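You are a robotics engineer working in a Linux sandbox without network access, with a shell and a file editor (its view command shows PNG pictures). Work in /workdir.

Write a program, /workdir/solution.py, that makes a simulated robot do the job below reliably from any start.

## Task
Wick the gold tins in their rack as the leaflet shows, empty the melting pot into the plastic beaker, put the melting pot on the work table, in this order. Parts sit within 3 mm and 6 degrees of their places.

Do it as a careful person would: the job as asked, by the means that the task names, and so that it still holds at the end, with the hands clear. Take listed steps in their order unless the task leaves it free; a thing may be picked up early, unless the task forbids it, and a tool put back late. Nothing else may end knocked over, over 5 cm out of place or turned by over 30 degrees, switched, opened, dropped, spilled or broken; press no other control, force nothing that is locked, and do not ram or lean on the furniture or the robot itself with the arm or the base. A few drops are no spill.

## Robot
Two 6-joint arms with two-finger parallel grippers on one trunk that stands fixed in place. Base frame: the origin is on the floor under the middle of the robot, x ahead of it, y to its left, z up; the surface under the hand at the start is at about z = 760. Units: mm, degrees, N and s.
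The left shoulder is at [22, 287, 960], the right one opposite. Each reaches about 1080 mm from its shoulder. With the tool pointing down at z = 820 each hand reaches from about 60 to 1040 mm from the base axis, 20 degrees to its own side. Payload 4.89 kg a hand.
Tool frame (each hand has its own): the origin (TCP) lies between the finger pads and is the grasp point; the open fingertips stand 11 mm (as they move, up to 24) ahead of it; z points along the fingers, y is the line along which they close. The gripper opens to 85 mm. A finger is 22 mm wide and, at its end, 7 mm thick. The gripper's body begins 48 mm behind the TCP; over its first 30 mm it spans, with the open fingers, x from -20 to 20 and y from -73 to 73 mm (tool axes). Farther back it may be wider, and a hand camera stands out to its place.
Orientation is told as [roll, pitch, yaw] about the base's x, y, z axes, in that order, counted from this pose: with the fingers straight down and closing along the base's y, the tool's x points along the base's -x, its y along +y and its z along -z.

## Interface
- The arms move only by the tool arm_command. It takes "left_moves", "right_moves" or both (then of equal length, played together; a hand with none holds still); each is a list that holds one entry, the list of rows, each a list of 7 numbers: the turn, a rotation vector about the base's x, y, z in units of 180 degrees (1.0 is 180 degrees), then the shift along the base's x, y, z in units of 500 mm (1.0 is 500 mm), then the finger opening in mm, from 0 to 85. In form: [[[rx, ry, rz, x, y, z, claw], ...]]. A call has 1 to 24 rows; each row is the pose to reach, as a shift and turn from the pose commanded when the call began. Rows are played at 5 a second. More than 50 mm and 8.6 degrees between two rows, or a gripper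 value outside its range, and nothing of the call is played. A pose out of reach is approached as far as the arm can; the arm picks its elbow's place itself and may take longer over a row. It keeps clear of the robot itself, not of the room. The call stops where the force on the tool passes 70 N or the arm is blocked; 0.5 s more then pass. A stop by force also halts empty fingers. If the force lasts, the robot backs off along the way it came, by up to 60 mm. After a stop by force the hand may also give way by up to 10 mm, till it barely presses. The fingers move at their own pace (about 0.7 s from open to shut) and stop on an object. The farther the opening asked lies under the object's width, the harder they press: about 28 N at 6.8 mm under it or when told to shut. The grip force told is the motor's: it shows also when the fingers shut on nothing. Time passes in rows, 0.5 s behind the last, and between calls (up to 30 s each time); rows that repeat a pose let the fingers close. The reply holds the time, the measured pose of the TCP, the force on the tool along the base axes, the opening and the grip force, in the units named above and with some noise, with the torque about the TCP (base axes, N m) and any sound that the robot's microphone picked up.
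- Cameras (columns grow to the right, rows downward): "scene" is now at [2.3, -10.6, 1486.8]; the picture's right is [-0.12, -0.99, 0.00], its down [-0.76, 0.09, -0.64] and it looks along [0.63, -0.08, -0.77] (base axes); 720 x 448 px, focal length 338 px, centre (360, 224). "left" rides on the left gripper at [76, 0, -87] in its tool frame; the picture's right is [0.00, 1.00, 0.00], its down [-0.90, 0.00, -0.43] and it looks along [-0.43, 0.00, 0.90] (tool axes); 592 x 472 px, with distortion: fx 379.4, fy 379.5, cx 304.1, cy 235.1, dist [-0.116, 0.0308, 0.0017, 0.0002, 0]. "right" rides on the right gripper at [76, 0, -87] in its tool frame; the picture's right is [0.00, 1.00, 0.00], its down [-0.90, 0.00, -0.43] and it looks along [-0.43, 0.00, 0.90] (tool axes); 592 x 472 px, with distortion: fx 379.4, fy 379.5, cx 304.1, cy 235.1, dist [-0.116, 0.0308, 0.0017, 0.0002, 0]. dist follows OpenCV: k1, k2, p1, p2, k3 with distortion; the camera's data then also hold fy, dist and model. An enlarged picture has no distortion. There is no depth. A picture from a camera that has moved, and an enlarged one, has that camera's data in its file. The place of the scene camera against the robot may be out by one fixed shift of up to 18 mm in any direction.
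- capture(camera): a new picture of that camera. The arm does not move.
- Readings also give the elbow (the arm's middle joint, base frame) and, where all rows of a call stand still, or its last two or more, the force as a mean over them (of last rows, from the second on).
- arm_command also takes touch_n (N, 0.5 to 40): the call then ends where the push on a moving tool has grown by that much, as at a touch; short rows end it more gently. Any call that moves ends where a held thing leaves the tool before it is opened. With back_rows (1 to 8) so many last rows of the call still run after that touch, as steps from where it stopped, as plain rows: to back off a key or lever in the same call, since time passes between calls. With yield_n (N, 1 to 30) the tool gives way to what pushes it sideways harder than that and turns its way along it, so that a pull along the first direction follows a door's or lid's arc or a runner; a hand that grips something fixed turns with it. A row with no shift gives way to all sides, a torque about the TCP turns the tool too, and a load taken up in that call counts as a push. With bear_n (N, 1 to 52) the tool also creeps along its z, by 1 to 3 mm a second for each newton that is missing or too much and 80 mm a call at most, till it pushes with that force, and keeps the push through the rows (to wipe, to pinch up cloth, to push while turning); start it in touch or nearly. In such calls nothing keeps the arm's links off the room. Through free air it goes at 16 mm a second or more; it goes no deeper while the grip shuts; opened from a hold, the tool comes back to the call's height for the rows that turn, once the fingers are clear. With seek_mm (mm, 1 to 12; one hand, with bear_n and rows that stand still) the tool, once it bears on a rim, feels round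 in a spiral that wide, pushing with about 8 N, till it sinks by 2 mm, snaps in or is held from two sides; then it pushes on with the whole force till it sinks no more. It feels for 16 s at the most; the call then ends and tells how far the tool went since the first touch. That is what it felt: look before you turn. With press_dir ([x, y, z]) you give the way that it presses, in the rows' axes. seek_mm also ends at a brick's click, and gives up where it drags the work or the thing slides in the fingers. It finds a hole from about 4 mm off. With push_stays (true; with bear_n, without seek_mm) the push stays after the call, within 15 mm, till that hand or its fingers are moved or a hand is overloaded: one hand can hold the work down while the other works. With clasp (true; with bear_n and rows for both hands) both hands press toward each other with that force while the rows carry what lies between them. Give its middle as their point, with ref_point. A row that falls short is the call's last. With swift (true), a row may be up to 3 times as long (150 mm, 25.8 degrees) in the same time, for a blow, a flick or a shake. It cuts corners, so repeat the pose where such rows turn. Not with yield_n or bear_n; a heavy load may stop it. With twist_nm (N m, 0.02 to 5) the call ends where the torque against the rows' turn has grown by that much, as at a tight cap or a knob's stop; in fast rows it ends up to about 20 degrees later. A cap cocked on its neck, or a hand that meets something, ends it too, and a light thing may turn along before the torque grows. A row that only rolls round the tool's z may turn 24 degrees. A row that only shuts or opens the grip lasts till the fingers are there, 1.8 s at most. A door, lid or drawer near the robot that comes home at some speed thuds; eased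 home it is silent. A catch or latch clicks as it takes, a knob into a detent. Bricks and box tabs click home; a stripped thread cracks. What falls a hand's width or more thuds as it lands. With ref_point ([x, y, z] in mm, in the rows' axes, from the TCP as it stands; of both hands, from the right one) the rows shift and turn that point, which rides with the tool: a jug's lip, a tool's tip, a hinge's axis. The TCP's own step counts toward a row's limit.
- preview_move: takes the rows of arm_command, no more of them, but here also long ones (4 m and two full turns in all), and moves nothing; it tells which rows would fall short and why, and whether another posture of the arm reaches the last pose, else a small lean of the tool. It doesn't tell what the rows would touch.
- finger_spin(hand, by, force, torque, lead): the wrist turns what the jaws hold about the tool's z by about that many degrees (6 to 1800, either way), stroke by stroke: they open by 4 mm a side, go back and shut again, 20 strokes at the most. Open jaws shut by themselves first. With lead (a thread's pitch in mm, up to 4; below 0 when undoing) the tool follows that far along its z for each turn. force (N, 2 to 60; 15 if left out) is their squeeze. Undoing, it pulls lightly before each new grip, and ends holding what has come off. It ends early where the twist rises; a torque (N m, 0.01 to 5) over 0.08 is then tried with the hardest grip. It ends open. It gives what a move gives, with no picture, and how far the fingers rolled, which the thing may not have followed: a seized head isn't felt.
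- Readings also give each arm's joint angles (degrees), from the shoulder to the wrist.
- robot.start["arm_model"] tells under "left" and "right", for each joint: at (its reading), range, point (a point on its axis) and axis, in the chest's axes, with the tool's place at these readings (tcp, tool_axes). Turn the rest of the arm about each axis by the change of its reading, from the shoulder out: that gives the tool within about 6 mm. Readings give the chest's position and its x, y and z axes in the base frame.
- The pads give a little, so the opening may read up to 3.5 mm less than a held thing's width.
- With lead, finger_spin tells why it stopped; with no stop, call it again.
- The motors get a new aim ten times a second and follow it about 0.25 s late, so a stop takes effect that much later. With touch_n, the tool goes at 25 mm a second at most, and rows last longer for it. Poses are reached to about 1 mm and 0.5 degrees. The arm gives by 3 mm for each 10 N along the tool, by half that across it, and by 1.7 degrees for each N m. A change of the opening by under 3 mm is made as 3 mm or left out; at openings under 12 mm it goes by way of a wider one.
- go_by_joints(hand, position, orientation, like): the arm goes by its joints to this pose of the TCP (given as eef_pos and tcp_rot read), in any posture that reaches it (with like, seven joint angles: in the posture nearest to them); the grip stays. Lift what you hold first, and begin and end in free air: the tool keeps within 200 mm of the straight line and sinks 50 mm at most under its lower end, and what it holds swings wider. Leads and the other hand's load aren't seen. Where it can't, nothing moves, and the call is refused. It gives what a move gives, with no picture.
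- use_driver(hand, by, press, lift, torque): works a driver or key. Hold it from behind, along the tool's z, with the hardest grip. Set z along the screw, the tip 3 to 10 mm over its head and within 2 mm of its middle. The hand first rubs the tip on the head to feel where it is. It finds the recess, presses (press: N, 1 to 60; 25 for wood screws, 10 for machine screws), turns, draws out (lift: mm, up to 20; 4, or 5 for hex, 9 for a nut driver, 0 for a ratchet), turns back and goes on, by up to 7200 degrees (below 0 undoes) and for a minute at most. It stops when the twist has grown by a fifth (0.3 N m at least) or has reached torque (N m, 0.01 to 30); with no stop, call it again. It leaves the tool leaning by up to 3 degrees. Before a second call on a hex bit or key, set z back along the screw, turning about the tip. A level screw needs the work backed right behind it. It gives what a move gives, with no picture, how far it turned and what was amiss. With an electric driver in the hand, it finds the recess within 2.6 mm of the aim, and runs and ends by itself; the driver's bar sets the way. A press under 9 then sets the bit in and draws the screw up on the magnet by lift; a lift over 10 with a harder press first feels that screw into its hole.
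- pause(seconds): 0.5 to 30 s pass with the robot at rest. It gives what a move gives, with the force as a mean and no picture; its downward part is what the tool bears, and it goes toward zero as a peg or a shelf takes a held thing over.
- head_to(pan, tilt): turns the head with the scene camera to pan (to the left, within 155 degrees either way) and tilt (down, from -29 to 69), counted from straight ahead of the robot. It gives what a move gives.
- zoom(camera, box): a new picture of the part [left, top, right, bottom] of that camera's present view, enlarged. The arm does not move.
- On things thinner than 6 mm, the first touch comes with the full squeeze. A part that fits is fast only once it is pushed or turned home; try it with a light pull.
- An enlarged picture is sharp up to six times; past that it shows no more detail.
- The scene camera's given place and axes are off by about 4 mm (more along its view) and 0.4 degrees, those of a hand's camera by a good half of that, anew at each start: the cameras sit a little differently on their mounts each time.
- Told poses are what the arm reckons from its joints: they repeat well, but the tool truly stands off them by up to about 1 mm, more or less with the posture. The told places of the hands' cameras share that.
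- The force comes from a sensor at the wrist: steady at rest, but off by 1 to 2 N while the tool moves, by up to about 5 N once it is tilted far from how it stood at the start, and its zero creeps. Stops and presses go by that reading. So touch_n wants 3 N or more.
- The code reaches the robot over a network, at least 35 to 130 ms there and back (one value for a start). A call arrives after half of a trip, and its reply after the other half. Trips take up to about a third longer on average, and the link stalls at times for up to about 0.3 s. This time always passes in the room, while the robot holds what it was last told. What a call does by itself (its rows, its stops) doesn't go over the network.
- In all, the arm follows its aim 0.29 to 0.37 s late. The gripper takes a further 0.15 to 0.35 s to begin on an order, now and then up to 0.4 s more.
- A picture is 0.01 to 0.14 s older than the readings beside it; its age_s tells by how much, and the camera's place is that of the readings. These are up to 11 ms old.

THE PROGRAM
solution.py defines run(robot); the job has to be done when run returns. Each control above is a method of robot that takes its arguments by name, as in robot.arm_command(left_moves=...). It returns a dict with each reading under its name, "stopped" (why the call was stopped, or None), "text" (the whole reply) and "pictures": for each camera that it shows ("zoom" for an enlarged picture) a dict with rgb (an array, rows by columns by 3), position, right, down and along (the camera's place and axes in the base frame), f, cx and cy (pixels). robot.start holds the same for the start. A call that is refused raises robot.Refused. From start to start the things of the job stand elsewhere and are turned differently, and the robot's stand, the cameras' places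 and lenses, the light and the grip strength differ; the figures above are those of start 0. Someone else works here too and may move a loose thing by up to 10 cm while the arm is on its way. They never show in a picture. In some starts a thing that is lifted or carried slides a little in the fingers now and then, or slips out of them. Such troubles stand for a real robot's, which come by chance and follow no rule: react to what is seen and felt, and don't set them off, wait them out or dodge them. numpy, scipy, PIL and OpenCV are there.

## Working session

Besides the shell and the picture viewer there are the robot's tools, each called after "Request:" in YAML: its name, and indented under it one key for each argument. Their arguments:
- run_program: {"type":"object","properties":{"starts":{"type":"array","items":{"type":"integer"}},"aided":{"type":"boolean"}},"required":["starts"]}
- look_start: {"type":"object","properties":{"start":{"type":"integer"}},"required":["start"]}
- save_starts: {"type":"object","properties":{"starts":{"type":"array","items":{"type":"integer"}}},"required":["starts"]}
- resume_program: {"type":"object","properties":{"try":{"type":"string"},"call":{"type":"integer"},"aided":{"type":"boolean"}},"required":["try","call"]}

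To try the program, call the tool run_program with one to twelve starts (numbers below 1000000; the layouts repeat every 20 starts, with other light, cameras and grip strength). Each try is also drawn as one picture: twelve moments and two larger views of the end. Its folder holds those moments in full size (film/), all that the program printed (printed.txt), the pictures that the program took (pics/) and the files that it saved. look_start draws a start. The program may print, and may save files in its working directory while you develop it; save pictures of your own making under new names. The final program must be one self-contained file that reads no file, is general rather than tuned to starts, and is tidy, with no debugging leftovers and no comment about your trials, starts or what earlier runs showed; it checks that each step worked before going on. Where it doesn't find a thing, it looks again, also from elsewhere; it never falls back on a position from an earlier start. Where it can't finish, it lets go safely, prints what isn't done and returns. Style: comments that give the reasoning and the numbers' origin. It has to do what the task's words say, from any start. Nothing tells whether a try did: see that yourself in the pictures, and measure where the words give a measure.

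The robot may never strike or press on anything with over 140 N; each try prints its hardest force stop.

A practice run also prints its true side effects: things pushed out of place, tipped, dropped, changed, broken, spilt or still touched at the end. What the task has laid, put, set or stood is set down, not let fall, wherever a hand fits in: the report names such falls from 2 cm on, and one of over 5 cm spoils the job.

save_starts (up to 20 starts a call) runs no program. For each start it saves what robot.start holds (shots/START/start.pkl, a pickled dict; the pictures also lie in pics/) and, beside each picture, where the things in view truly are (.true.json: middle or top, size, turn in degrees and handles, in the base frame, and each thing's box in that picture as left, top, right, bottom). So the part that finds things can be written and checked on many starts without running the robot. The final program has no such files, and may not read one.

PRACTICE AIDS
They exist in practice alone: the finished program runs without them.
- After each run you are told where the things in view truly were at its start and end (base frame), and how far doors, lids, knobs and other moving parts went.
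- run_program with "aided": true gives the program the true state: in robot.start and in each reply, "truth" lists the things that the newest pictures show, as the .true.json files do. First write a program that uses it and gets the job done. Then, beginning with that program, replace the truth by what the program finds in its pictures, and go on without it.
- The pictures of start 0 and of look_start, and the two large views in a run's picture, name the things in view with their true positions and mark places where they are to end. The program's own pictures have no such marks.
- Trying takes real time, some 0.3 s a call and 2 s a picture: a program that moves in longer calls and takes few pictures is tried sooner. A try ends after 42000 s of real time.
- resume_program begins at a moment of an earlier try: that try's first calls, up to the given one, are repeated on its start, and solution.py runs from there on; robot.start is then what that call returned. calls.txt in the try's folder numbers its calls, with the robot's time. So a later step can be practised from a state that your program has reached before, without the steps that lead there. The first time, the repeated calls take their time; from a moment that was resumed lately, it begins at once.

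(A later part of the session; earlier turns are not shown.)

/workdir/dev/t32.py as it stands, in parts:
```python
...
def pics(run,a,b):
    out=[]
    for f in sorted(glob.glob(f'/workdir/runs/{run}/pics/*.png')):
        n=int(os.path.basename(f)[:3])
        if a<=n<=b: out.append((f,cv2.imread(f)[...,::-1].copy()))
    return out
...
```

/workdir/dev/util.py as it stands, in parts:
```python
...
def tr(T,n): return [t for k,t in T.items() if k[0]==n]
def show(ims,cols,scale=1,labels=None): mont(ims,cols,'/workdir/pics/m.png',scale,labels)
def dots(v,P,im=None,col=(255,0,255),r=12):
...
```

Request:
run_program:
  starts: [400,401,402,403,404,405,406,407,408,409]

```text
start 400: the program ran to its end; ended at 646 s after 347 calls; force stops 0; side effects: none; picture: runs/047_start400/film.png
truly, at the start (base frame, mm): wicking rack middle [471.0, -126.0, 790.0], turned 137.0 degrees; gold tealight tin middle [491.0, 116.0, 773.0], turned -90.0 degrees; gold tealight tin middle [512.0, 23.0, 773.0], turned -125.0 degrees; gold tealight tin middle [432.0, 132.0, 773.0], turned -157.0 degrees; gold tealight tin middle [419.0, 44.0, 773.0], turned -90.0 degrees; tabbed wick middle [540.0, -317.0, 780.0], turned -88.0 degrees; tabbed wick middle [359.0, -425.0, 780.0], turned -7.0 degrees; tabbed wick middle [362.0, -381.0, 780.0], turned 40.0 degrees; tabbed wick middle [360.0, -296.0, 780.0], turned 105.0 degrees; wick bar middle [455.0, -335.0, 779.0], turned -90.0 degrees; wick bar middle [505.0, -335.0, 779.0], turned -90.0 degrees; melting pot middle [760.0, 220.0, 864.0], turned -110.0 degrees; plastic beaker middle [740.0, 40.0, 816.0], turned 63.0 degrees; work table top [765.0, -422.0, 760.0], turned -90.0 degrees; tin board middle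 [455.0, 80.0, 764.0], turned -90.0 degrees
truly, at the end (base frame, mm): wicking rack middle [471.0, -127.0, 790.0], turned 137.0 degrees; gold tealight tin middle [427.0, -129.0, 781.0], turned -105.0 degrees; gold tealight tin middle [473.0, -171.0, 781.0], turned -126.0 degrees; gold tealight tin middle [468.0, -83.0, 781.0], turned -141.0 degrees; gold tealight tin middle [514.0, -125.0, 781.0], turned -90.0 degrees; tabbed wick middle [469.0, -83.0, 793.0], turned -88.0 degrees; tabbed wick middle [472.0, -170.0, 794.0], turned -7.0 degrees; tabbed wick middle [426.0, -128.0, 793.0], turned 40.0 degrees; tabbed wick middle [514.0, -125.0, 793.0], turned 105.0 degrees; wick bar middle [492.0, -104.0, 800.0], turned -43.0 degrees; wick bar middle [449.0, -149.0, 800.0], turned -43.0 degrees; melting pot middle [623.0, -187.0, 792.0], turned -165.0 degrees; plastic beaker middle [740.0, 40.0, 816.0], turned 63.0 degrees; work table top [765.0, -422.0, 760.0], turned -90.0 degrees; wicking leaflet middle [526.0, -664.0, 893.0], turned -81.0 degrees; empty tealight tin middle [749.0, 478.0, 870.0], turned -107.0 degrees
truly, parts that move: power strip switch turns from -12 (shut) to 12 (open) degrees: 12 at the start, 12 to 12 on the way, 12 at the end; heat dial turns from 0 (shut) to 180 (open) degrees: 0 at the start, 0 to 0 on the way, 0 at the end
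The tins are wicked, the wax is in the beaker and the melting pot stands on the table.

start 401: the program ran to its end; ended at 653 s after 366 calls; force stops 0; side effects: none; picture: runs/047_start401/film.png
truly, at the start (base frame, mm): wicking rack middle [647.0, 95.0, 790.0], turned 89.0 degrees; gold tealight tin middle [611.0, 324.0, 773.0], turned -95.0 degrees; gold tealight tin middle [605.0, 253.0, 773.0], turned -95.0 degrees; gold tealight tin middle [538.0, 313.0, 773.0], turned -79.0 degrees; gold tealight tin middle [525.0, 251.0, 773.0], turned -136.0 degrees; tabbed wick middle [461.0, -204.0, 780.0], turned 43.0 degrees; tabbed wick middle [517.0, -111.0, 784.0], turned -88.0 degrees; tabbed wick middle [462.0, -66.0, 780.0], turned -106.0 degrees; tabbed wick middle [461.0, -127.0, 780.0], turned -45.0 degrees; wick bar middle [578.0, -131.0, 779.0], turned -88.0 degrees; wick bar middle [628.0, -129.0, 779.0], turned -88.0 degrees; melting pot middle [882.0, 424.0, 864.0], turned -109.0 degrees; plastic beaker middle [794.0, 250.0, 816.0], turned 132.0 degrees; work table top [865.0, -222.0, 760.0], turned -90.0 degrees; wick board middle [573.0, -131.0, 767.0], turned -88.0 degrees; tin board middle [572.0, 291.0, 764.0], turned -95.0 degrees
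truly, at the end (base frame, mm): wicking rack middle [647.0, 96.0, 790.0], turned 89.0 degrees; gold tealight tin middle [679.0, 126.0, 781.0], turned -92.0 degrees; gold tealight tin middle [678.0, 64.0, 781.0], turned -49.0 degrees; gold tealight tin middle [616.0, 127.0, 781.0], turned -79.0 degrees; gold tealight tin middle [615.0, 66.0, 781.0], turned -150.0 degrees; tabbed wick middle [615.0, 65.0, 793.0], turned 43.0 degrees; tabbed wick middle [678.0, 126.0, 793.0], turned -88.0 degrees; tabbed wick middle [677.0, 64.0, 793.0], turned -106.0 degrees; wick bar middle [617.0, 96.0, 800.0], turned -91.0 degrees; wick bar middle [679.0, 95.0, 800.0], turned -91.0 degrees; melting pot middle [725.0, -40.0, 792.0], turned -70.0 degrees; plastic beaker middle [794.0, 250.0, 816.0], turned 132.0 degrees; work table top [865.0, -222.0, 760.0], turned -90.0 degrees; wicking leaflet middle [601.0, -476.0, 893.0], turned -85.0 degrees
truly, parts that move: power strip switch turns from -12 (shut) to 12 (open) degrees: 12 at the start, 12 to 12 on the way, 12 at the end; heat dial turns from 0 (shut) to 180 (open) degrees: 0 at the start, 0 to 0 on the way, 0 at the end
The tins are wicked, the wax is in the beaker and the melting pot stands on the table.

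start 402: the program ran to its end; ended at 818 s after 413 calls; force stops 0; side effects: none; picture: runs/047_start402/film.png
truly, at the start (base frame, mm): wicking rack middle [457.0, -124.0, 790.0], turned -77.0 degrees; gold tealight tin middle [482.0, 117.0, 773.0], turned -7.0 degrees; gold tealight tin middle [483.0, 30.0, 773.0], turned -35.0 degrees; gold tealight tin middle [403.0, 113.0, 773.0], turned -93.0 degrees; gold tealight tin middle [400.0, 41.0, 773.0], turned -93.0 degrees; tabbed wick middle [360.0, -401.0, 780.0], turned -155.0 degrees; tabbed wick middle [361.0, -346.0, 780.0], turned 151.0 degrees; tabbed wick middle [541.0, -310.0, 780.0], turned 57.0 degrees; tabbed wick middle [541.0, -419.0, 780.0], turned -138.0 degrees; wick bar middle [455.0, -335.0, 779.0], turned -90.0 degrees; wick bar middle [505.0, -335.0, 779.0], turned -90.0 degrees; melting pot middle [793.0, 225.0, 864.0], turned -103.0 degrees; plastic beaker middle [602.0, 47.0, 805.0], turned -24.0 degrees; work table top [765.0, -422.0, 760.0], turned -90.0 degrees; wicking leaflet middle [551.0, -673.0, 893.0], turned -95.0 degrees
truly, at the end (base frame, mm): wicking rack middle [457.0, -124.0, 790.0], turned -77.0 degrees; gold tealight tin middle [479.0, -86.0, 781.0], turned 98.0 degrees; gold tealight tin middle [433.0, -160.0, 781.0], turned -80.0 degrees; gold tealight tin middle [420.0, -101.0, 781.0], turned -92.0 degrees; gold tealight tin middle [493.0, -147.0, 781.0], turned -90.0 degrees; tabbed wick middle [494.0, -147.0, 793.0], turned -154.0 degrees; tabbed wick middle [480.0, -86.0, 793.0], turned 151.0 degrees; tabbed wick middle [420.0, -100.0, 793.0], turned 57.0 degrees; tabbed wick middle [433.0, -159.0, 794.0], turned -138.0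 degrees; wick bar middle [487.0, -116.0, 800.0], turned -77.0 degrees; wick bar middle [426.0, -130.0, 800.0], turned -77.0 degrees; melting pot middle [624.0, -190.0, 792.0], turned -140.0 degrees; plastic beaker middle [602.0, 47.0, 805.0], turned -24.0 degrees; work table top [765.0, -422.0, 760.0], turned -90.0 degrees; empty tealight tin middle [749.0, 478.0, 870.0], turned -107.0 degrees; wicking leaflet middle [551.0, -673.0, 893.0], turned -95.0 degrees
truly, parts that move: power strip switch turns from -12 (shut) to 12 (open) degrees: 12 at the start, 12 to 12 on the way, 12 at the end; heat dial turns from 0 (shut) to 180 (open) degrees: 0 at the start, 0 to 0 on the way, 0 at the end
Looking again, as the right hand lost its load.
Looking again, as the right hand lost its load.
The tins are wicked, the wax is in the beaker and the melting pot stands on the table.

start 403: the program ran to its end; ended at 666 s after 355 calls; force stops 0; side effects: none; picture: runs/047_start403/film.png
truly, at the start (base frame, mm): wicking rack middle [443.0, -15.0, 790.0], turned -89.0 degrees; gold tealight tin middle [443.0, 227.0, 773.0], turned -85.0 degrees; gold tealight tin middle [449.0, 155.0, 773.0], turned -85.0 degrees; gold tealight tin middle [372.0, 221.0, 773.0], turned -85.0 degrees; gold tealight tin middle [359.0, 156.0, 773.0], turned 22.0 degrees; tabbed wick middle [310.0, -272.0, 780.0], turned 96.0 degrees; tabbed wick middle [328.0, -317.0, 780.0], turned -135.0 degrees; tabbed wick middle [360.0, -251.0, 784.0], turned -89.0 degrees; tabbed wick middle [361.0, -295.0, 784.0], turned -89.0 degrees; wick bar middle [420.0, -228.0, 779.0], turned -89.0 degrees; wick bar middle [470.0, -228.0, 779.0], turned -89.0 degrees; melting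 pot middle [750.0, 332.0, 864.0], turned -100.0 degrees; plastic beaker middle [590.0, 139.0, 805.0], turned -131.0 degrees; work table top [715.0, -323.0, 760.0], turned -90.0 degrees; empty tealight tin middle [751.0, 495.0, 872.0], turned -80.0 degrees; power strip switch middle [568.0, 443.0, 790.0], turned to 12.0 degrees (shut -12.0, open 12.0)
truly, at the end (base frame, mm): wicking rack middle [443.0, -15.0, 790.0], turned -89.0 degrees; gold tealight tin middle [412.0, 15.0, 781.0], turned -103.0 degrees; gold tealight tin middle [413.0, -47.0, 781.0], turned -145.0 degrees; gold tealight tin middle [474.0, 16.0, 781.0], turned -70.0 degrees; gold tealight tin middle [475.0, -46.0, 781.0], turned 30.0 degrees; tabbed wick middle [474.0, -45.0, 793.0], turned 96.0 degrees; tabbed wick middle [412.0, -46.0, 793.0], turned -135.0 degrees; tabbed wick middle [474.0, 16.0, 793.0], turned -90.0 degrees; tabbed wick middle [412.0, 15.0, 793.0], turned -89.0 degrees; wick bar middle [474.0, -15.0, 800.0], turned -90.0 degrees; wick bar middle [412.0, -15.0, 800.0], turned -89.0 degrees; melting pot middle [563.0, -142.0, 792.0], turned -71.0 degrees; plastic beaker middle [590.0, 139.0, 805.0], turned -131.0 degrees; work table top [715.0, -323.0, 760.0], turned -90.0 degrees; wicking leaflet middle [441.0, -580.0, 893.0], turned -93.0 degrees; power strip switch middle [568.0, 443.0, 790.0], turned to 12.0 degrees (shut -12.0, open 12.0)
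truly, parts that move: power strip switch turns from -12 (shut) to 12 (open) degrees: 12 at the start, 12 to 12 on the way, 12 at the end
The tins are wicked, the wax is in the beaker and the melting pot stands on the table.

start 404: the program ran to its end; ended at 663 s after 350 calls; force stops 0; side effects: none; picture: runs/047_start404/film.png
truly, at the start (base frame, mm): wicking rack middle [606.0, -53.0, 790.0], turned 13.0 degrees; gold tealight tin middle [596.0, 174.0, 773.0], turned -98.0 degrees; gold tealight tin middle [590.0, 117.0, 773.0], turned 67.0 degrees; gold tealight tin middle [525.0, 184.0, 773.0], turned -98.0 degrees; gold tealight tin middle [507.0, 123.0, 773.0], turned 129.0 degrees; tabbed wick middle [457.0, -176.0, 780.0], turned -158.0 degrees; tabbed wick middle [459.0, -235.0, 780.0], turned -1.0 degrees; tabbed wick middle [644.0, -156.0, 780.0], turned 9.0 degrees; tabbed wick middle [456.0, -290.0, 780.0], turned -114.0 degrees; wick bar middle [555.0, -235.0, 779.0], turned -90.0 degrees; wick bar middle [605.0, -235.0, 779.0], turned -90.0 degrees; melting pot middle [876.0, 326.0, 864.0], turned -106.0 degrees; plastic beaker middle [733.0, 152.0, 805.0], turned 167.0 degrees; work table top [865.0, -323.0, 760.0], turned -90.0 degrees
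truly, at the end (base frame, mm): wicking rack middle [606.0, -53.0, 790.0], turned 13.0 degrees; gold tealight tin middle [643.0, -75.0, 781.0], turned -98.0 degrees; gold tealight tin middle [582.0, -90.0, 781.0], turned 66.0 degrees; gold tealight tin middle [629.0, -16.0, 781.0], turned -173.0 degrees; gold tealight tin middle [569.0, -29.0, 781.0], turned 40.0 degrees; tabbed wick middle [630.0, -15.0, 793.0], turned -158.0 degrees; tabbed wick middle [643.0, -76.0, 793.0], turned -1.0 degrees; tabbed wick middle [569.0, -30.0, 793.0], turned 9.0 degrees; tabbed wick middle [582.0, -90.0, 793.0], turned -114.0 degrees; wick bar middle [613.0, -83.0, 800.0], turned 13.0 degrees; wick bar middle [599.0, -22.0, 800.0], turned 13.0 degrees; melting pot middle [659.0, -175.0, 792.0], turned -81.0 degrees; plastic beaker middle [733.0, 152.0, 805.0], turned 167.0 degrees; work table top [865.0, -323.0, 760.0], turned -90.0 degrees; wicking leaflet middle [573.0, -568.0, 893.0], turned -98.0 degrees
truly, parts that move: power strip switch turns from -12 (shut) to 12 (open) degrees: 12 at the start, 12 to 12 on the way, 12 at the end
The tins are wicked, the wax is in the beaker and the melting pot stands on the table.

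start 405: the program ran to its end; ended at 700 s after 365 calls; force stops 0; side effects: none; picture: runs/047_start405/film.png
truly, at the start (base frame, mm): wicking rack middle [404.0, 29.0, 790.0], turned 48.0 degrees; gold tealight tin middle [443.0, 273.0, 773.0], turned -88.0 degrees; gold tealight tin middle [445.0, 201.0, 773.0], turned -88.0 degrees; gold tealight tin middle [351.0, 274.0, 773.0], turned -61.0 degrees; gold tealight tin middle [373.0, 199.0, 773.0], turned -88.0 degrees; tabbed wick middle [307.0, -102.0, 780.0], turned -157.0 degrees; tabbed wick middle [488.0, -174.0, 780.0], turned 11.0 degrees; tabbed wick middle [345.0, -207.0, 784.0], turned -90.0 degrees; tabbed wick middle [345.0, -251.0, 784.0], turned -90.0 degrees; wick bar middle [405.0, -185.0, 779.0], turned -90.0 degrees; wick bar middle [455.0, -185.0, 779.0], turned -90.0 degrees; melting pot middle [713.0, 373.0, 864.0], turned -110.0 degrees; plastic beaker middle [528.0, 195.0, 805.0], turned 103.0 degrees; work table top [715.0, -273.0, 760.0], turned -90.0 degrees; tin board middle [408.0, 236.0, 764.0], turned -88.0 degrees; power strip switch middle [552.0, 513.0, 790.0], turned to 12.0 degrees (shut -12.0, open 12.0)
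truly, at the end (base frame, mm): wicking rack middle [404.0, 29.0, 790.0], turned 48.0 degrees; gold tealight tin middle [360.0, 27.0, 781.0], turned -178.0 degrees; gold tealight tin middle [407.0, -15.0, 781.0], turned -73.0 degrees; gold tealight tin middle [448.0, 31.0, 781.0], turned -61.0 degrees; gold tealight tin middle [401.0, 73.0, 781.0], turned -58.0 degrees; tabbed wick middle [448.0, 31.0, 793.0], turned -90.0 degrees; tabbed wick middle [406.0, -15.0, 793.0], turned -90.0 degrees; wick bar middle [381.0, 49.0, 800.0], turned 48.0 degrees; wick bar middle [427.0, 8.0, 800.0], turned -132.0 degrees; melting pot middle [530.0, -92.0, 792.0], turned -71.0 degrees; plastic beaker middle [528.0, 195.0, 805.0], turned 103.0 degrees; work table top [715.0, -273.0, 760.0], turned -90.0 degrees; wicking leaflet middle [523.0, -532.0, 893.0], turned -90.0 degrees; power strip switch middle [552.0, 513.0, 790.0], turned to 12.0 degrees (shut -12.0, open 12.0); empty tealight tin middle [725.0, 556.0, 868.0], turned -93.0 degrees; hot plate plug middle [633.0, 512.0, 790.0], turned -91.0 degrees
truly, parts that move: power strip switch turns from -12 (shut) to 12 (open) degrees: 12 at the start, 12 to 12 on the way, 12 at the end; heat dial turns from 0 (shut) to 180 (open) degrees: 0 at the start, 0 to 0 on the way, 0 at the end
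The tins are wicked, the wax is in the beaker and the melting pot stands on the table.

start 406: the program ran to its end; ended at 672 s after 359 calls; force stops 0; side effects: none; picture: runs/047_start406/film.png
truly, at the start (base frame, mm): wicking rack middle [440.0, -134.0, 790.0], turned -173.0 degrees; gold tealight tin middle [449.0, 68.0, 773.0], turned 180.0 degrees; gold tealight tin middle [440.0, 1.0, 773.0], turned 19.0 degrees; gold tealight tin middle [370.0, 104.0, 773.0], turned -129.0 degrees; gold tealight tin middle [376.0, 0.0, 773.0], turned -169.0 degrees; tabbed wick middle [354.0, -439.0, 780.0], turned -154.0 degrees; tabbed wick middle [371.0, -260.0, 784.0], turned 43.0 degrees; tabbed wick middle [307.0, -236.0, 780.0], turned 7.0 degrees; tabbed wick middle [371.0, -392.0, 784.0], turned -90.0 degrees; wick bar middle [431.0, -326.0, 779.0], turned -90.0 degrees; wick bar middle [481.0, -327.0, 779.0], turned -90.0 degrees; melting pot middle [732.0, 224.0, 864.0], turned -109.0 degrees; plastic beaker middle [614.0, 31.0, 810.0], turned 43.0 degrees; work table top [715.0, -422.0, 760.0], turned -90.0 degrees; tin board middle [415.0, 54.0, 764.0], turned -80.0 degrees; paper tissue middle [623.0, -87.0, 762.0], its own corners [[645.0, -42.0, 760.0], [641.0, -41.0, 761.0], [640.0, -41.0, 761.0], [644.0, -43.0, 762.0]], 29% lying open
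truly, at the end (base frame, mm): wicking rack middle [440.0, -134.0, 790.0], turned -173.0 degrees; gold tealight tin middle [406.0, -107.0, 781.0], turned 119.0 degrees; gold tealight tin middle [413.0, -168.0, 781.0], turned 18.0 degrees; gold tealight tin middle [468.0, -99.0, 781.0], turned -129.0 degrees; gold tealight tin middle [475.0, -161.0, 781.0], turned -166.0 degrees; tabbed wick middle [413.0, -168.0, 793.0], turned -154.0 degrees; tabbed wick middle [468.0, -99.0, 793.0], turned 44.0 degrees; tabbed wick middle [474.0, -160.0, 793.0], turned 6.0 degrees; tabbed wick middle [406.0, -107.0, 793.0], turned -90.0 degrees; wick bar middle [437.0, -103.0, 800.0], turned 7.0 degrees; wick bar middle [444.0, -165.0, 800.0], turned 7.0 degrees; melting pot middle [567.0, -229.0, 792.0], turned -85.0 degrees; plastic beaker middle [614.0, 31.0, 810.0], turned 43.0 degrees; work table top [715.0, -422.0, 760.0], turned -90.0 degrees; empty tealight tin middle [699.0, 478.0, 870.0], turned -107.0 degrees; empty tealight tin middle [700.0, 446.0, 855.0], turned -90.0 degrees
truly, parts that move: power strip switch turns from -12 (shut) to 12 (open) degrees: 12 at the start, 12 to 12 on the way, 12 at the end; heat dial turns from 0 (shut) to 180 (open) degrees: 0 at the start, 0 to 0 on the way, 0 at the end
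The tins are wicked, the wax is in the beaker and the melting pot stands on the table.

start 407: the program ran to its end; ended at 645 s after 344 calls; force stops 0; side effects: none; picture: runs/047_start407/film.png
truly, at the start (base frame, mm): wicking rack middle [577.0, 39.0, 790.0], turned -86.0 degrees; gold tealight tin middle [511.0, 260.0, 773.0], turned -90.0 degrees; gold tealight tin middle [511.0, 188.0, 773.0], turned -90.0 degrees; gold tealight tin middle [439.0, 261.0, 773.0], turned -90.0 degrees; gold tealight tin middle [428.0, 202.0, 773.0], turned 88.0 degrees; tabbed wick middle [445.0, -119.0, 784.0], turned -90.0 degrees; tabbed wick middle [588.0, -158.0, 780.0], turned 18.0 degrees; tabbed wick middle [445.0, -207.0, 784.0], turned -90.0 degrees; tabbed wick middle [460.0, -83.0, 780.0], turned 103.0 degrees; wick bar middle [505.0, -185.0, 779.0], turned -90.0 degrees; wick bar middle [555.0, -185.0, 779.0], turned -90.0 degrees; melting pot middle [819.0, 370.0, 864.0], turned -110.0 degrees; plastic beaker middle [742.0, 174.0, 816.0], turned 115.0 degrees; work table top [815.0, -273.0, 760.0], turned -90.0 degrees; wick board middle [500.0, -185.0, 767.0], turned -90.0 degrees
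truly, at the end (base frame, mm): wicking rack middle [577.0, 39.0, 790.0], turned -86.0 degrees; gold tealight tin middle [605.0, 71.0, 781.0], turned -90.0 degrees; gold tealight tin middle [610.0, 10.0, 781.0], turned -45.0 degrees; gold tealight tin middle [543.0, 67.0, 781.0], turned -90.0 degrees; gold tealight tin middle [548.0, 5.0, 781.0], turned 163.0 degrees; tabbed wick middle [609.0, 10.0, 793.0], turned 18.0 degrees; tabbed wick middle [548.0, 6.0, 793.0], turned -90.0 degrees; tabbed wick middle [606.0, 72.0, 793.0], turned 103.0 degrees; wick bar middle [545.0, 37.0, 800.0], turned -86.0 degrees; wick bar middle [608.0, 41.0, 800.0], turned -86.0 degrees; melting pot middle [609.0, -117.0, 792.0], turned -90.0 degrees; plastic beaker middle [742.0, 174.0, 816.0], turned 115.0 degrees; work table top [815.0, -273.0, 760.0], turned -90.0 degrees; wicking leaflet middle [584.0, -506.0, 893.0], turned -92.0 degrees; power strip switch middle [658.0, 510.0, 790.0], turned to 12.0 degrees (shut -12.0, open 12.0)
truly, parts that move: power strip switch turns from -12 (shut) to 12 (open) degrees: 12 at the start, 12 to 12 on the way, 12 at the end; heat dial turns from 0 (shut) to 180 (open) degrees: 0 at the start, 0 to 0 on the way, 0 at the end
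The tins are wicked, the wax is in the beaker and the melting pot stands on the table.

start 408: the program ran to its end; ended at 679 s after 355 calls; force stops 0; side effects: none; picture: runs/047_start408/film.png
truly, at the start (base frame, mm): wicking rack middle [469.0, -72.0, 790.0], turned -73.0 degrees; gold tealight tin middle [454.0, 167.0, 773.0], turned -86.0 degrees; gold tealight tin middle [459.0, 96.0, 773.0], turned -86.0 degrees; gold tealight tin middle [382.0, 162.0, 773.0], turned -86.0 degrees; gold tealight tin middle [387.0, 90.0, 773.0], turned -86.0 degrees; tabbed wick middle [493.0, -258.0, 780.0], turned -48.0 degrees; tabbed wick middle [345.0, -263.0, 784.0], turned -90.0 degrees; tabbed wick middle [366.0, -383.0, 780.0], turned -165.0 degrees; tabbed wick middle [312.0, -363.0, 780.0], turned 20.0 degrees; wick bar middle [405.0, -285.0, 779.0], turned -90.0 degrees; wick bar middle [455.0, -285.0, 779.0], turned -90.0 degrees; melting pot middle [731.0, 275.0, 864.0], turned -104.0 degrees; plastic beaker middle [688.0, 100.0, 816.0], turned -118.0 degrees; work table top [715.0, -373.0, 760.0], turned -90.0 degrees; wick board middle [400.0, -285.0, 767.0], turned -90.0 degrees; fringed coaster middle [668.0, -284.0, 762.0], turned -90.0 degrees
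truly, at the end (base frame, mm): wicking rack middle [469.0, -72.0, 790.0], turned -73.0 degrees; gold tealight tin middle [431.0, -51.0, 781.0], turned -101.0 degrees; gold tealight tin middle [449.0, -111.0, 781.0], turned -133.0 degrees; gold tealight tin middle [490.0, -34.0, 781.0], turned -72.0 degrees; gold tealight tin middle [508.0, -93.0, 781.0], turned -85.0 degrees; tabbed wick middle [490.0, -33.0, 793.0], turned -48.0 degrees; tabbed wick middle [508.0, -93.0, 793.0], turned -90.0 degrees; tabbed wick middle [430.0, -51.0, 793.0], turned -165.0 degrees; tabbed wick middle [448.0, -110.0, 793.0], turned 20.0 degrees; wick bar middle [440.0, -81.0, 800.0], turned -73.0 degrees; wick bar middle [499.0, -64.0, 800.0], turned -74.0 degrees; melting pot middle [504.0, -242.0, 792.0], turned -105.0 degrees; plastic beaker middle [688.0, 100.0, 816.0], turned -118.0 degrees; work table top [715.0, -373.0, 760.0], turned -90.0 degrees; wicking leaflet middle [508.0, -624.0, 893.0], turned -89.0 degrees; empty tealight tin middle [699.0, 528.0, 870.0], turned -107.0 degrees
truly, parts that move: power strip switch turns from -12 (shut) to 12 (open) degrees: 12 at the start, 12 to 12 on the way, 12 at the end; heat dial turns from 0 (shut) to 180 (open) degrees: 0 at the start, 0 to 0 on the way, 0 at the end
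The tins are wicked, the wax is in the beaker and the melting pot stands on the table.

start 409: the program ran to its end; ended at 702 s after 358 calls; force stops 0; side effects: none; picture: runs/047_start409/film.png
truly, at the start (base frame, mm): wicking rack middle [601.0, -120.0, 790.0], turned -95.0 degrees; gold tealight tin middle [537.0, 119.0, 773.0], turned -93.0 degrees; gold tealight tin middle [533.0, 47.0, 773.0], turned -93.0 degrees; gold tealight tin middle [465.0, 123.0, 773.0], turned -93.0 degrees; gold tealight tin middle [461.0, 51.0, 773.0], turned -93.0 degrees; tabbed wick middle [591.0, -337.0, 780.0], turned -126.0 degrees; tabbed wick middle [445.0, -313.0, 784.0], turned -90.0 degrees; tabbed wick middle [406.0, -337.0, 780.0], turned 84.0 degrees; tabbed wick middle [410.0, -418.0, 780.0], turned 27.0 degrees; wick bar middle [505.0, -335.0, 779.0], turned -90.0 degrees; wick bar middle [555.0, -335.0, 779.0], turned -90.0 degrees; melting pot middle [839.0, 220.0, 864.0], turned -101.0 degrees; plastic beaker middle [635.0, 44.0, 805.0], turned -78.0 degrees; work table top [815.0, -422.0, 760.0], turned -90.0 degrees; tin board middle [499.0, 85.0, 764.0], turned -93.0 degrees; wick board middle [500.0, -335.0, 767.0], turned -90.0 degrees
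truly, at the end (base frame, mm): wicking rack middle [601.0, -120.0, 790.0], turned -95.0 degrees; gold tealight tin middle [635.0, -92.0, 781.0], turned -48.0 degrees; gold tealight tin middle [629.0, -154.0, 781.0], turned -79.0 degrees; gold tealight tin middle [573.0, -86.0, 781.0], turned -90.0 degrees; gold tealight tin middle [567.0, -148.0, 781.0], turned -90.0 degrees; tabbed wick middle [572.0, -86.0, 793.0], turned -126.0 degrees; tabbed wick middle [634.0, -91.0, 793.0], turned -90.0 degrees; tabbed wick middle [628.0, -153.0, 793.0], turned 84.0 degrees; tabbed wick middle [567.0, -148.0, 793.0], turned 27.0 degrees; wick bar middle [570.0, -117.0, 800.0], turned -95.0 degrees; wick bar middle [632.0, -122.0, 800.0], turned -95.0 degrees; melting pot middle [601.0, -300.0, 792.0], turned -100.0 degrees; plastic beaker middle [635.0, 44.0, 805.0], turned -78.0 degrees; work table top [815.0, -422.0, 760.0], turned -90.0 degrees; wick board middle [500.0, -335.0, 767.0], turned -90.0 degrees; wicking leaflet middle [625.0, -678.0, 893.0], turned -90.0 degrees
truly, parts that move: power strip switch turns from -12 (shut) to 12 (open) degrees: 12 at the start, 12 to 12 on the way, 12 at the end
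Looking again, as the fingers met something on their way to a tin.
The tins are wicked, the wax is in the beaker and the melting pot stands on the table.
```

```bash
cd /workdir; ls runs/047_start405/film; ls runs/047_start405/pics | grep png | tr '\n' ' ' | cut -c1-3000; cat runs/047_start409/printed.txt; sed -n 20,60p runs/047_start409/calls.txt | tr '\n' ';'
```

```text
00_0s.png
01_31s.png
02_78s.png
03_108s.png
04_140s.png
05_176s.png
06_221s.png
07_278s.png
08_350s.png
09_460s.png
10_575s.png
11_700s.png
000_left.png 000_right.png 000_scene.png 004_scene.png 007_left.png 009_left.png 012_left.png 014_left.png 017_left.png 019_left.png 022_left.png 025_left.png 028_zoom.png 030_zoom.png 033_zoom.png 042_left.png 043_zoom.png 056_left.png 057_zoom.png 059_zoom.png 068_left.png 069_zoom.png 081_left.png 082_zoom.png 085_zoom.png 093_left.png 094_zoom.png 106_left.png 107_zoom.png 111_left.png 113_zoom.png 115_zoom.png 118_zoom.png 120_zoom.png 122_zoom.png 130_left.png 131_zoom.png 143_left.png 144_zoom.png 147_right.png 149_right.png 152_right.png 154_right.png 156_right.png 158_right.png 161_right.png 163_zoom.png 171_right.png 172_zoom.png 183_right.png 184_zoom.png 186_zoom.png 194_right.png 195_zoom.png 206_right.png 207_zoom.png 209_zoom.png 217_right.png 218_zoom.png 229_right.png 230_zoom.png 232_zoom.png 239_right.png 240_zoom.png 251_right.png 252_zoom.png 254_right.png 255_zoom.png 257_right.png 258_zoom.png 260_right.png 261_zoom.png 264_right.png 265_zoom.png 267_zoom.png 274_right.png 275_zoom.png 286_right.png 287_zoom.png 289_right.png 290_zoom.png 292_right.png 293_zoom.png 296_right.png 297_zoom.png 299_right.png 300_zoom.png 302_zoom.png 309_right.png 310_zoom.png 321_right.png 322_zoom.png 324_right.png 325_zoom.png 327_right.png 328_zoom.png 330_right.png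 331_zoom.png 333_right.png 334_zoom.png 338_right.png 340_right.png 343_left.png 345_left.png 348_zoom.png 351_zoom.png 352_zoom.png 355_left.png 361_left.png 375_left.png 376_zoom.png 379_zoom.png 380_left.png 391_left.png 392_zoom.png 402_left.png 405_left.png 408_left.png 
Looking again, as the fingers met something on their way to a tin.
The tins are wicked, the wax is in the beaker and the melting pot stands on the table.
20 79.7 s arm_command;21 79.8 s zoom;22 83.8 s arm_command;23 83.9 s zoom;24 87.0 s arm_command;25 87.0 s zoom;26 89.9 s arm_command;27 92.6 s arm_command;28 95.6 s arm_command;29 97.8 s arm_command;30 100.4 s arm_command;31 100.7 s capture;32 105.9 s arm_command;33 106.0 s zoom;34 109.2 s arm_command;35 109.3 s zoom;36 112.8 s arm_command;37 112.9 s zoom;38 116.5 s arm_command;39 116.7 s zoom;40 127.5 s arm_command;41 127.6 s zoom;42 130.4 s arm_command;43 133.6 s arm_command;44 136.0 s arm_command;45 138.4 s arm_command;46 138.6 s preview_move;47 141.7 s arm_command;48 141.8 s capture;49 142.0 s zoom;50 145.4 s arm_command;51 146.8 s arm_command;52 148.2 s arm_command;53 149.6 s arm_command;54 151.0 s arm_command;55 154.1 s arm_command;56 156.1 s arm_command;57 158.5 s arm_command;58 159.9 s arm_command;59 160.0 s capture;60 160.3 s zoom;
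```

```bash
cd /workdir; cat > dev/ends.py <<'EOF'
# montage per start: last full right-hand picture of the wick checks, last beaker zoom, last left picture (pot), end scene
import sys,glob,os,cv2,numpy as np
rows=[]
for d in sorted(glob.glob(f'runs/{sys.argv[1]}_start*')):
    if len(sys.argv)>2 and d[-3:] not in sys.argv[2:]: continue
    ps=sorted(glob.glob(d+'/pics/*.png')); kind=[p.split('_')[-1][:-4] for p in ps]
    i=max(k for k in range(len(ps)-1) if kind[k]=='right' and kind[k+1]=='zoom' and 'left' in kind[k:] and k<len(ps)-12)
    z=max(k for k in range(len(ps)) if kind[k]=='zoom')
    end=cv2.imread(sorted(glob.glob(d+'/film/*.png'))[-1]); h,w=end.shape[:2]
    ims=[cv2.imread(ps[i-4])[60:400,80:510],cv2.imread(ps[i])[60:400,80:510],cv2.imread(ps[z]),cv2.imread(ps[-1]),end[int(.1*h):int(.8*h),int(.1*w):int(.75*w)]]
    row=np.hstack([cv2.resize(im,(int(240*im.shape[1]/im.shape[0]),240),interpolation=cv2.INTER_AREA) for im in ims])
    cv2.putText(row,d[-3:],(4,20),0,0.7,(0,0,255),2); rows.append(row)
w=min(r.shape[1] for r in rows); cv2.imwrite('pics/m.png',np.vstack([r[:,:w] for r in rows]))
EOF
python3 dev/ends.py 047 400 401 402 403 404; cp pics/m.png pics/m1.png; python3 dev/ends.py 047 405 406 407 408 409
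```

```text
(no output)
```

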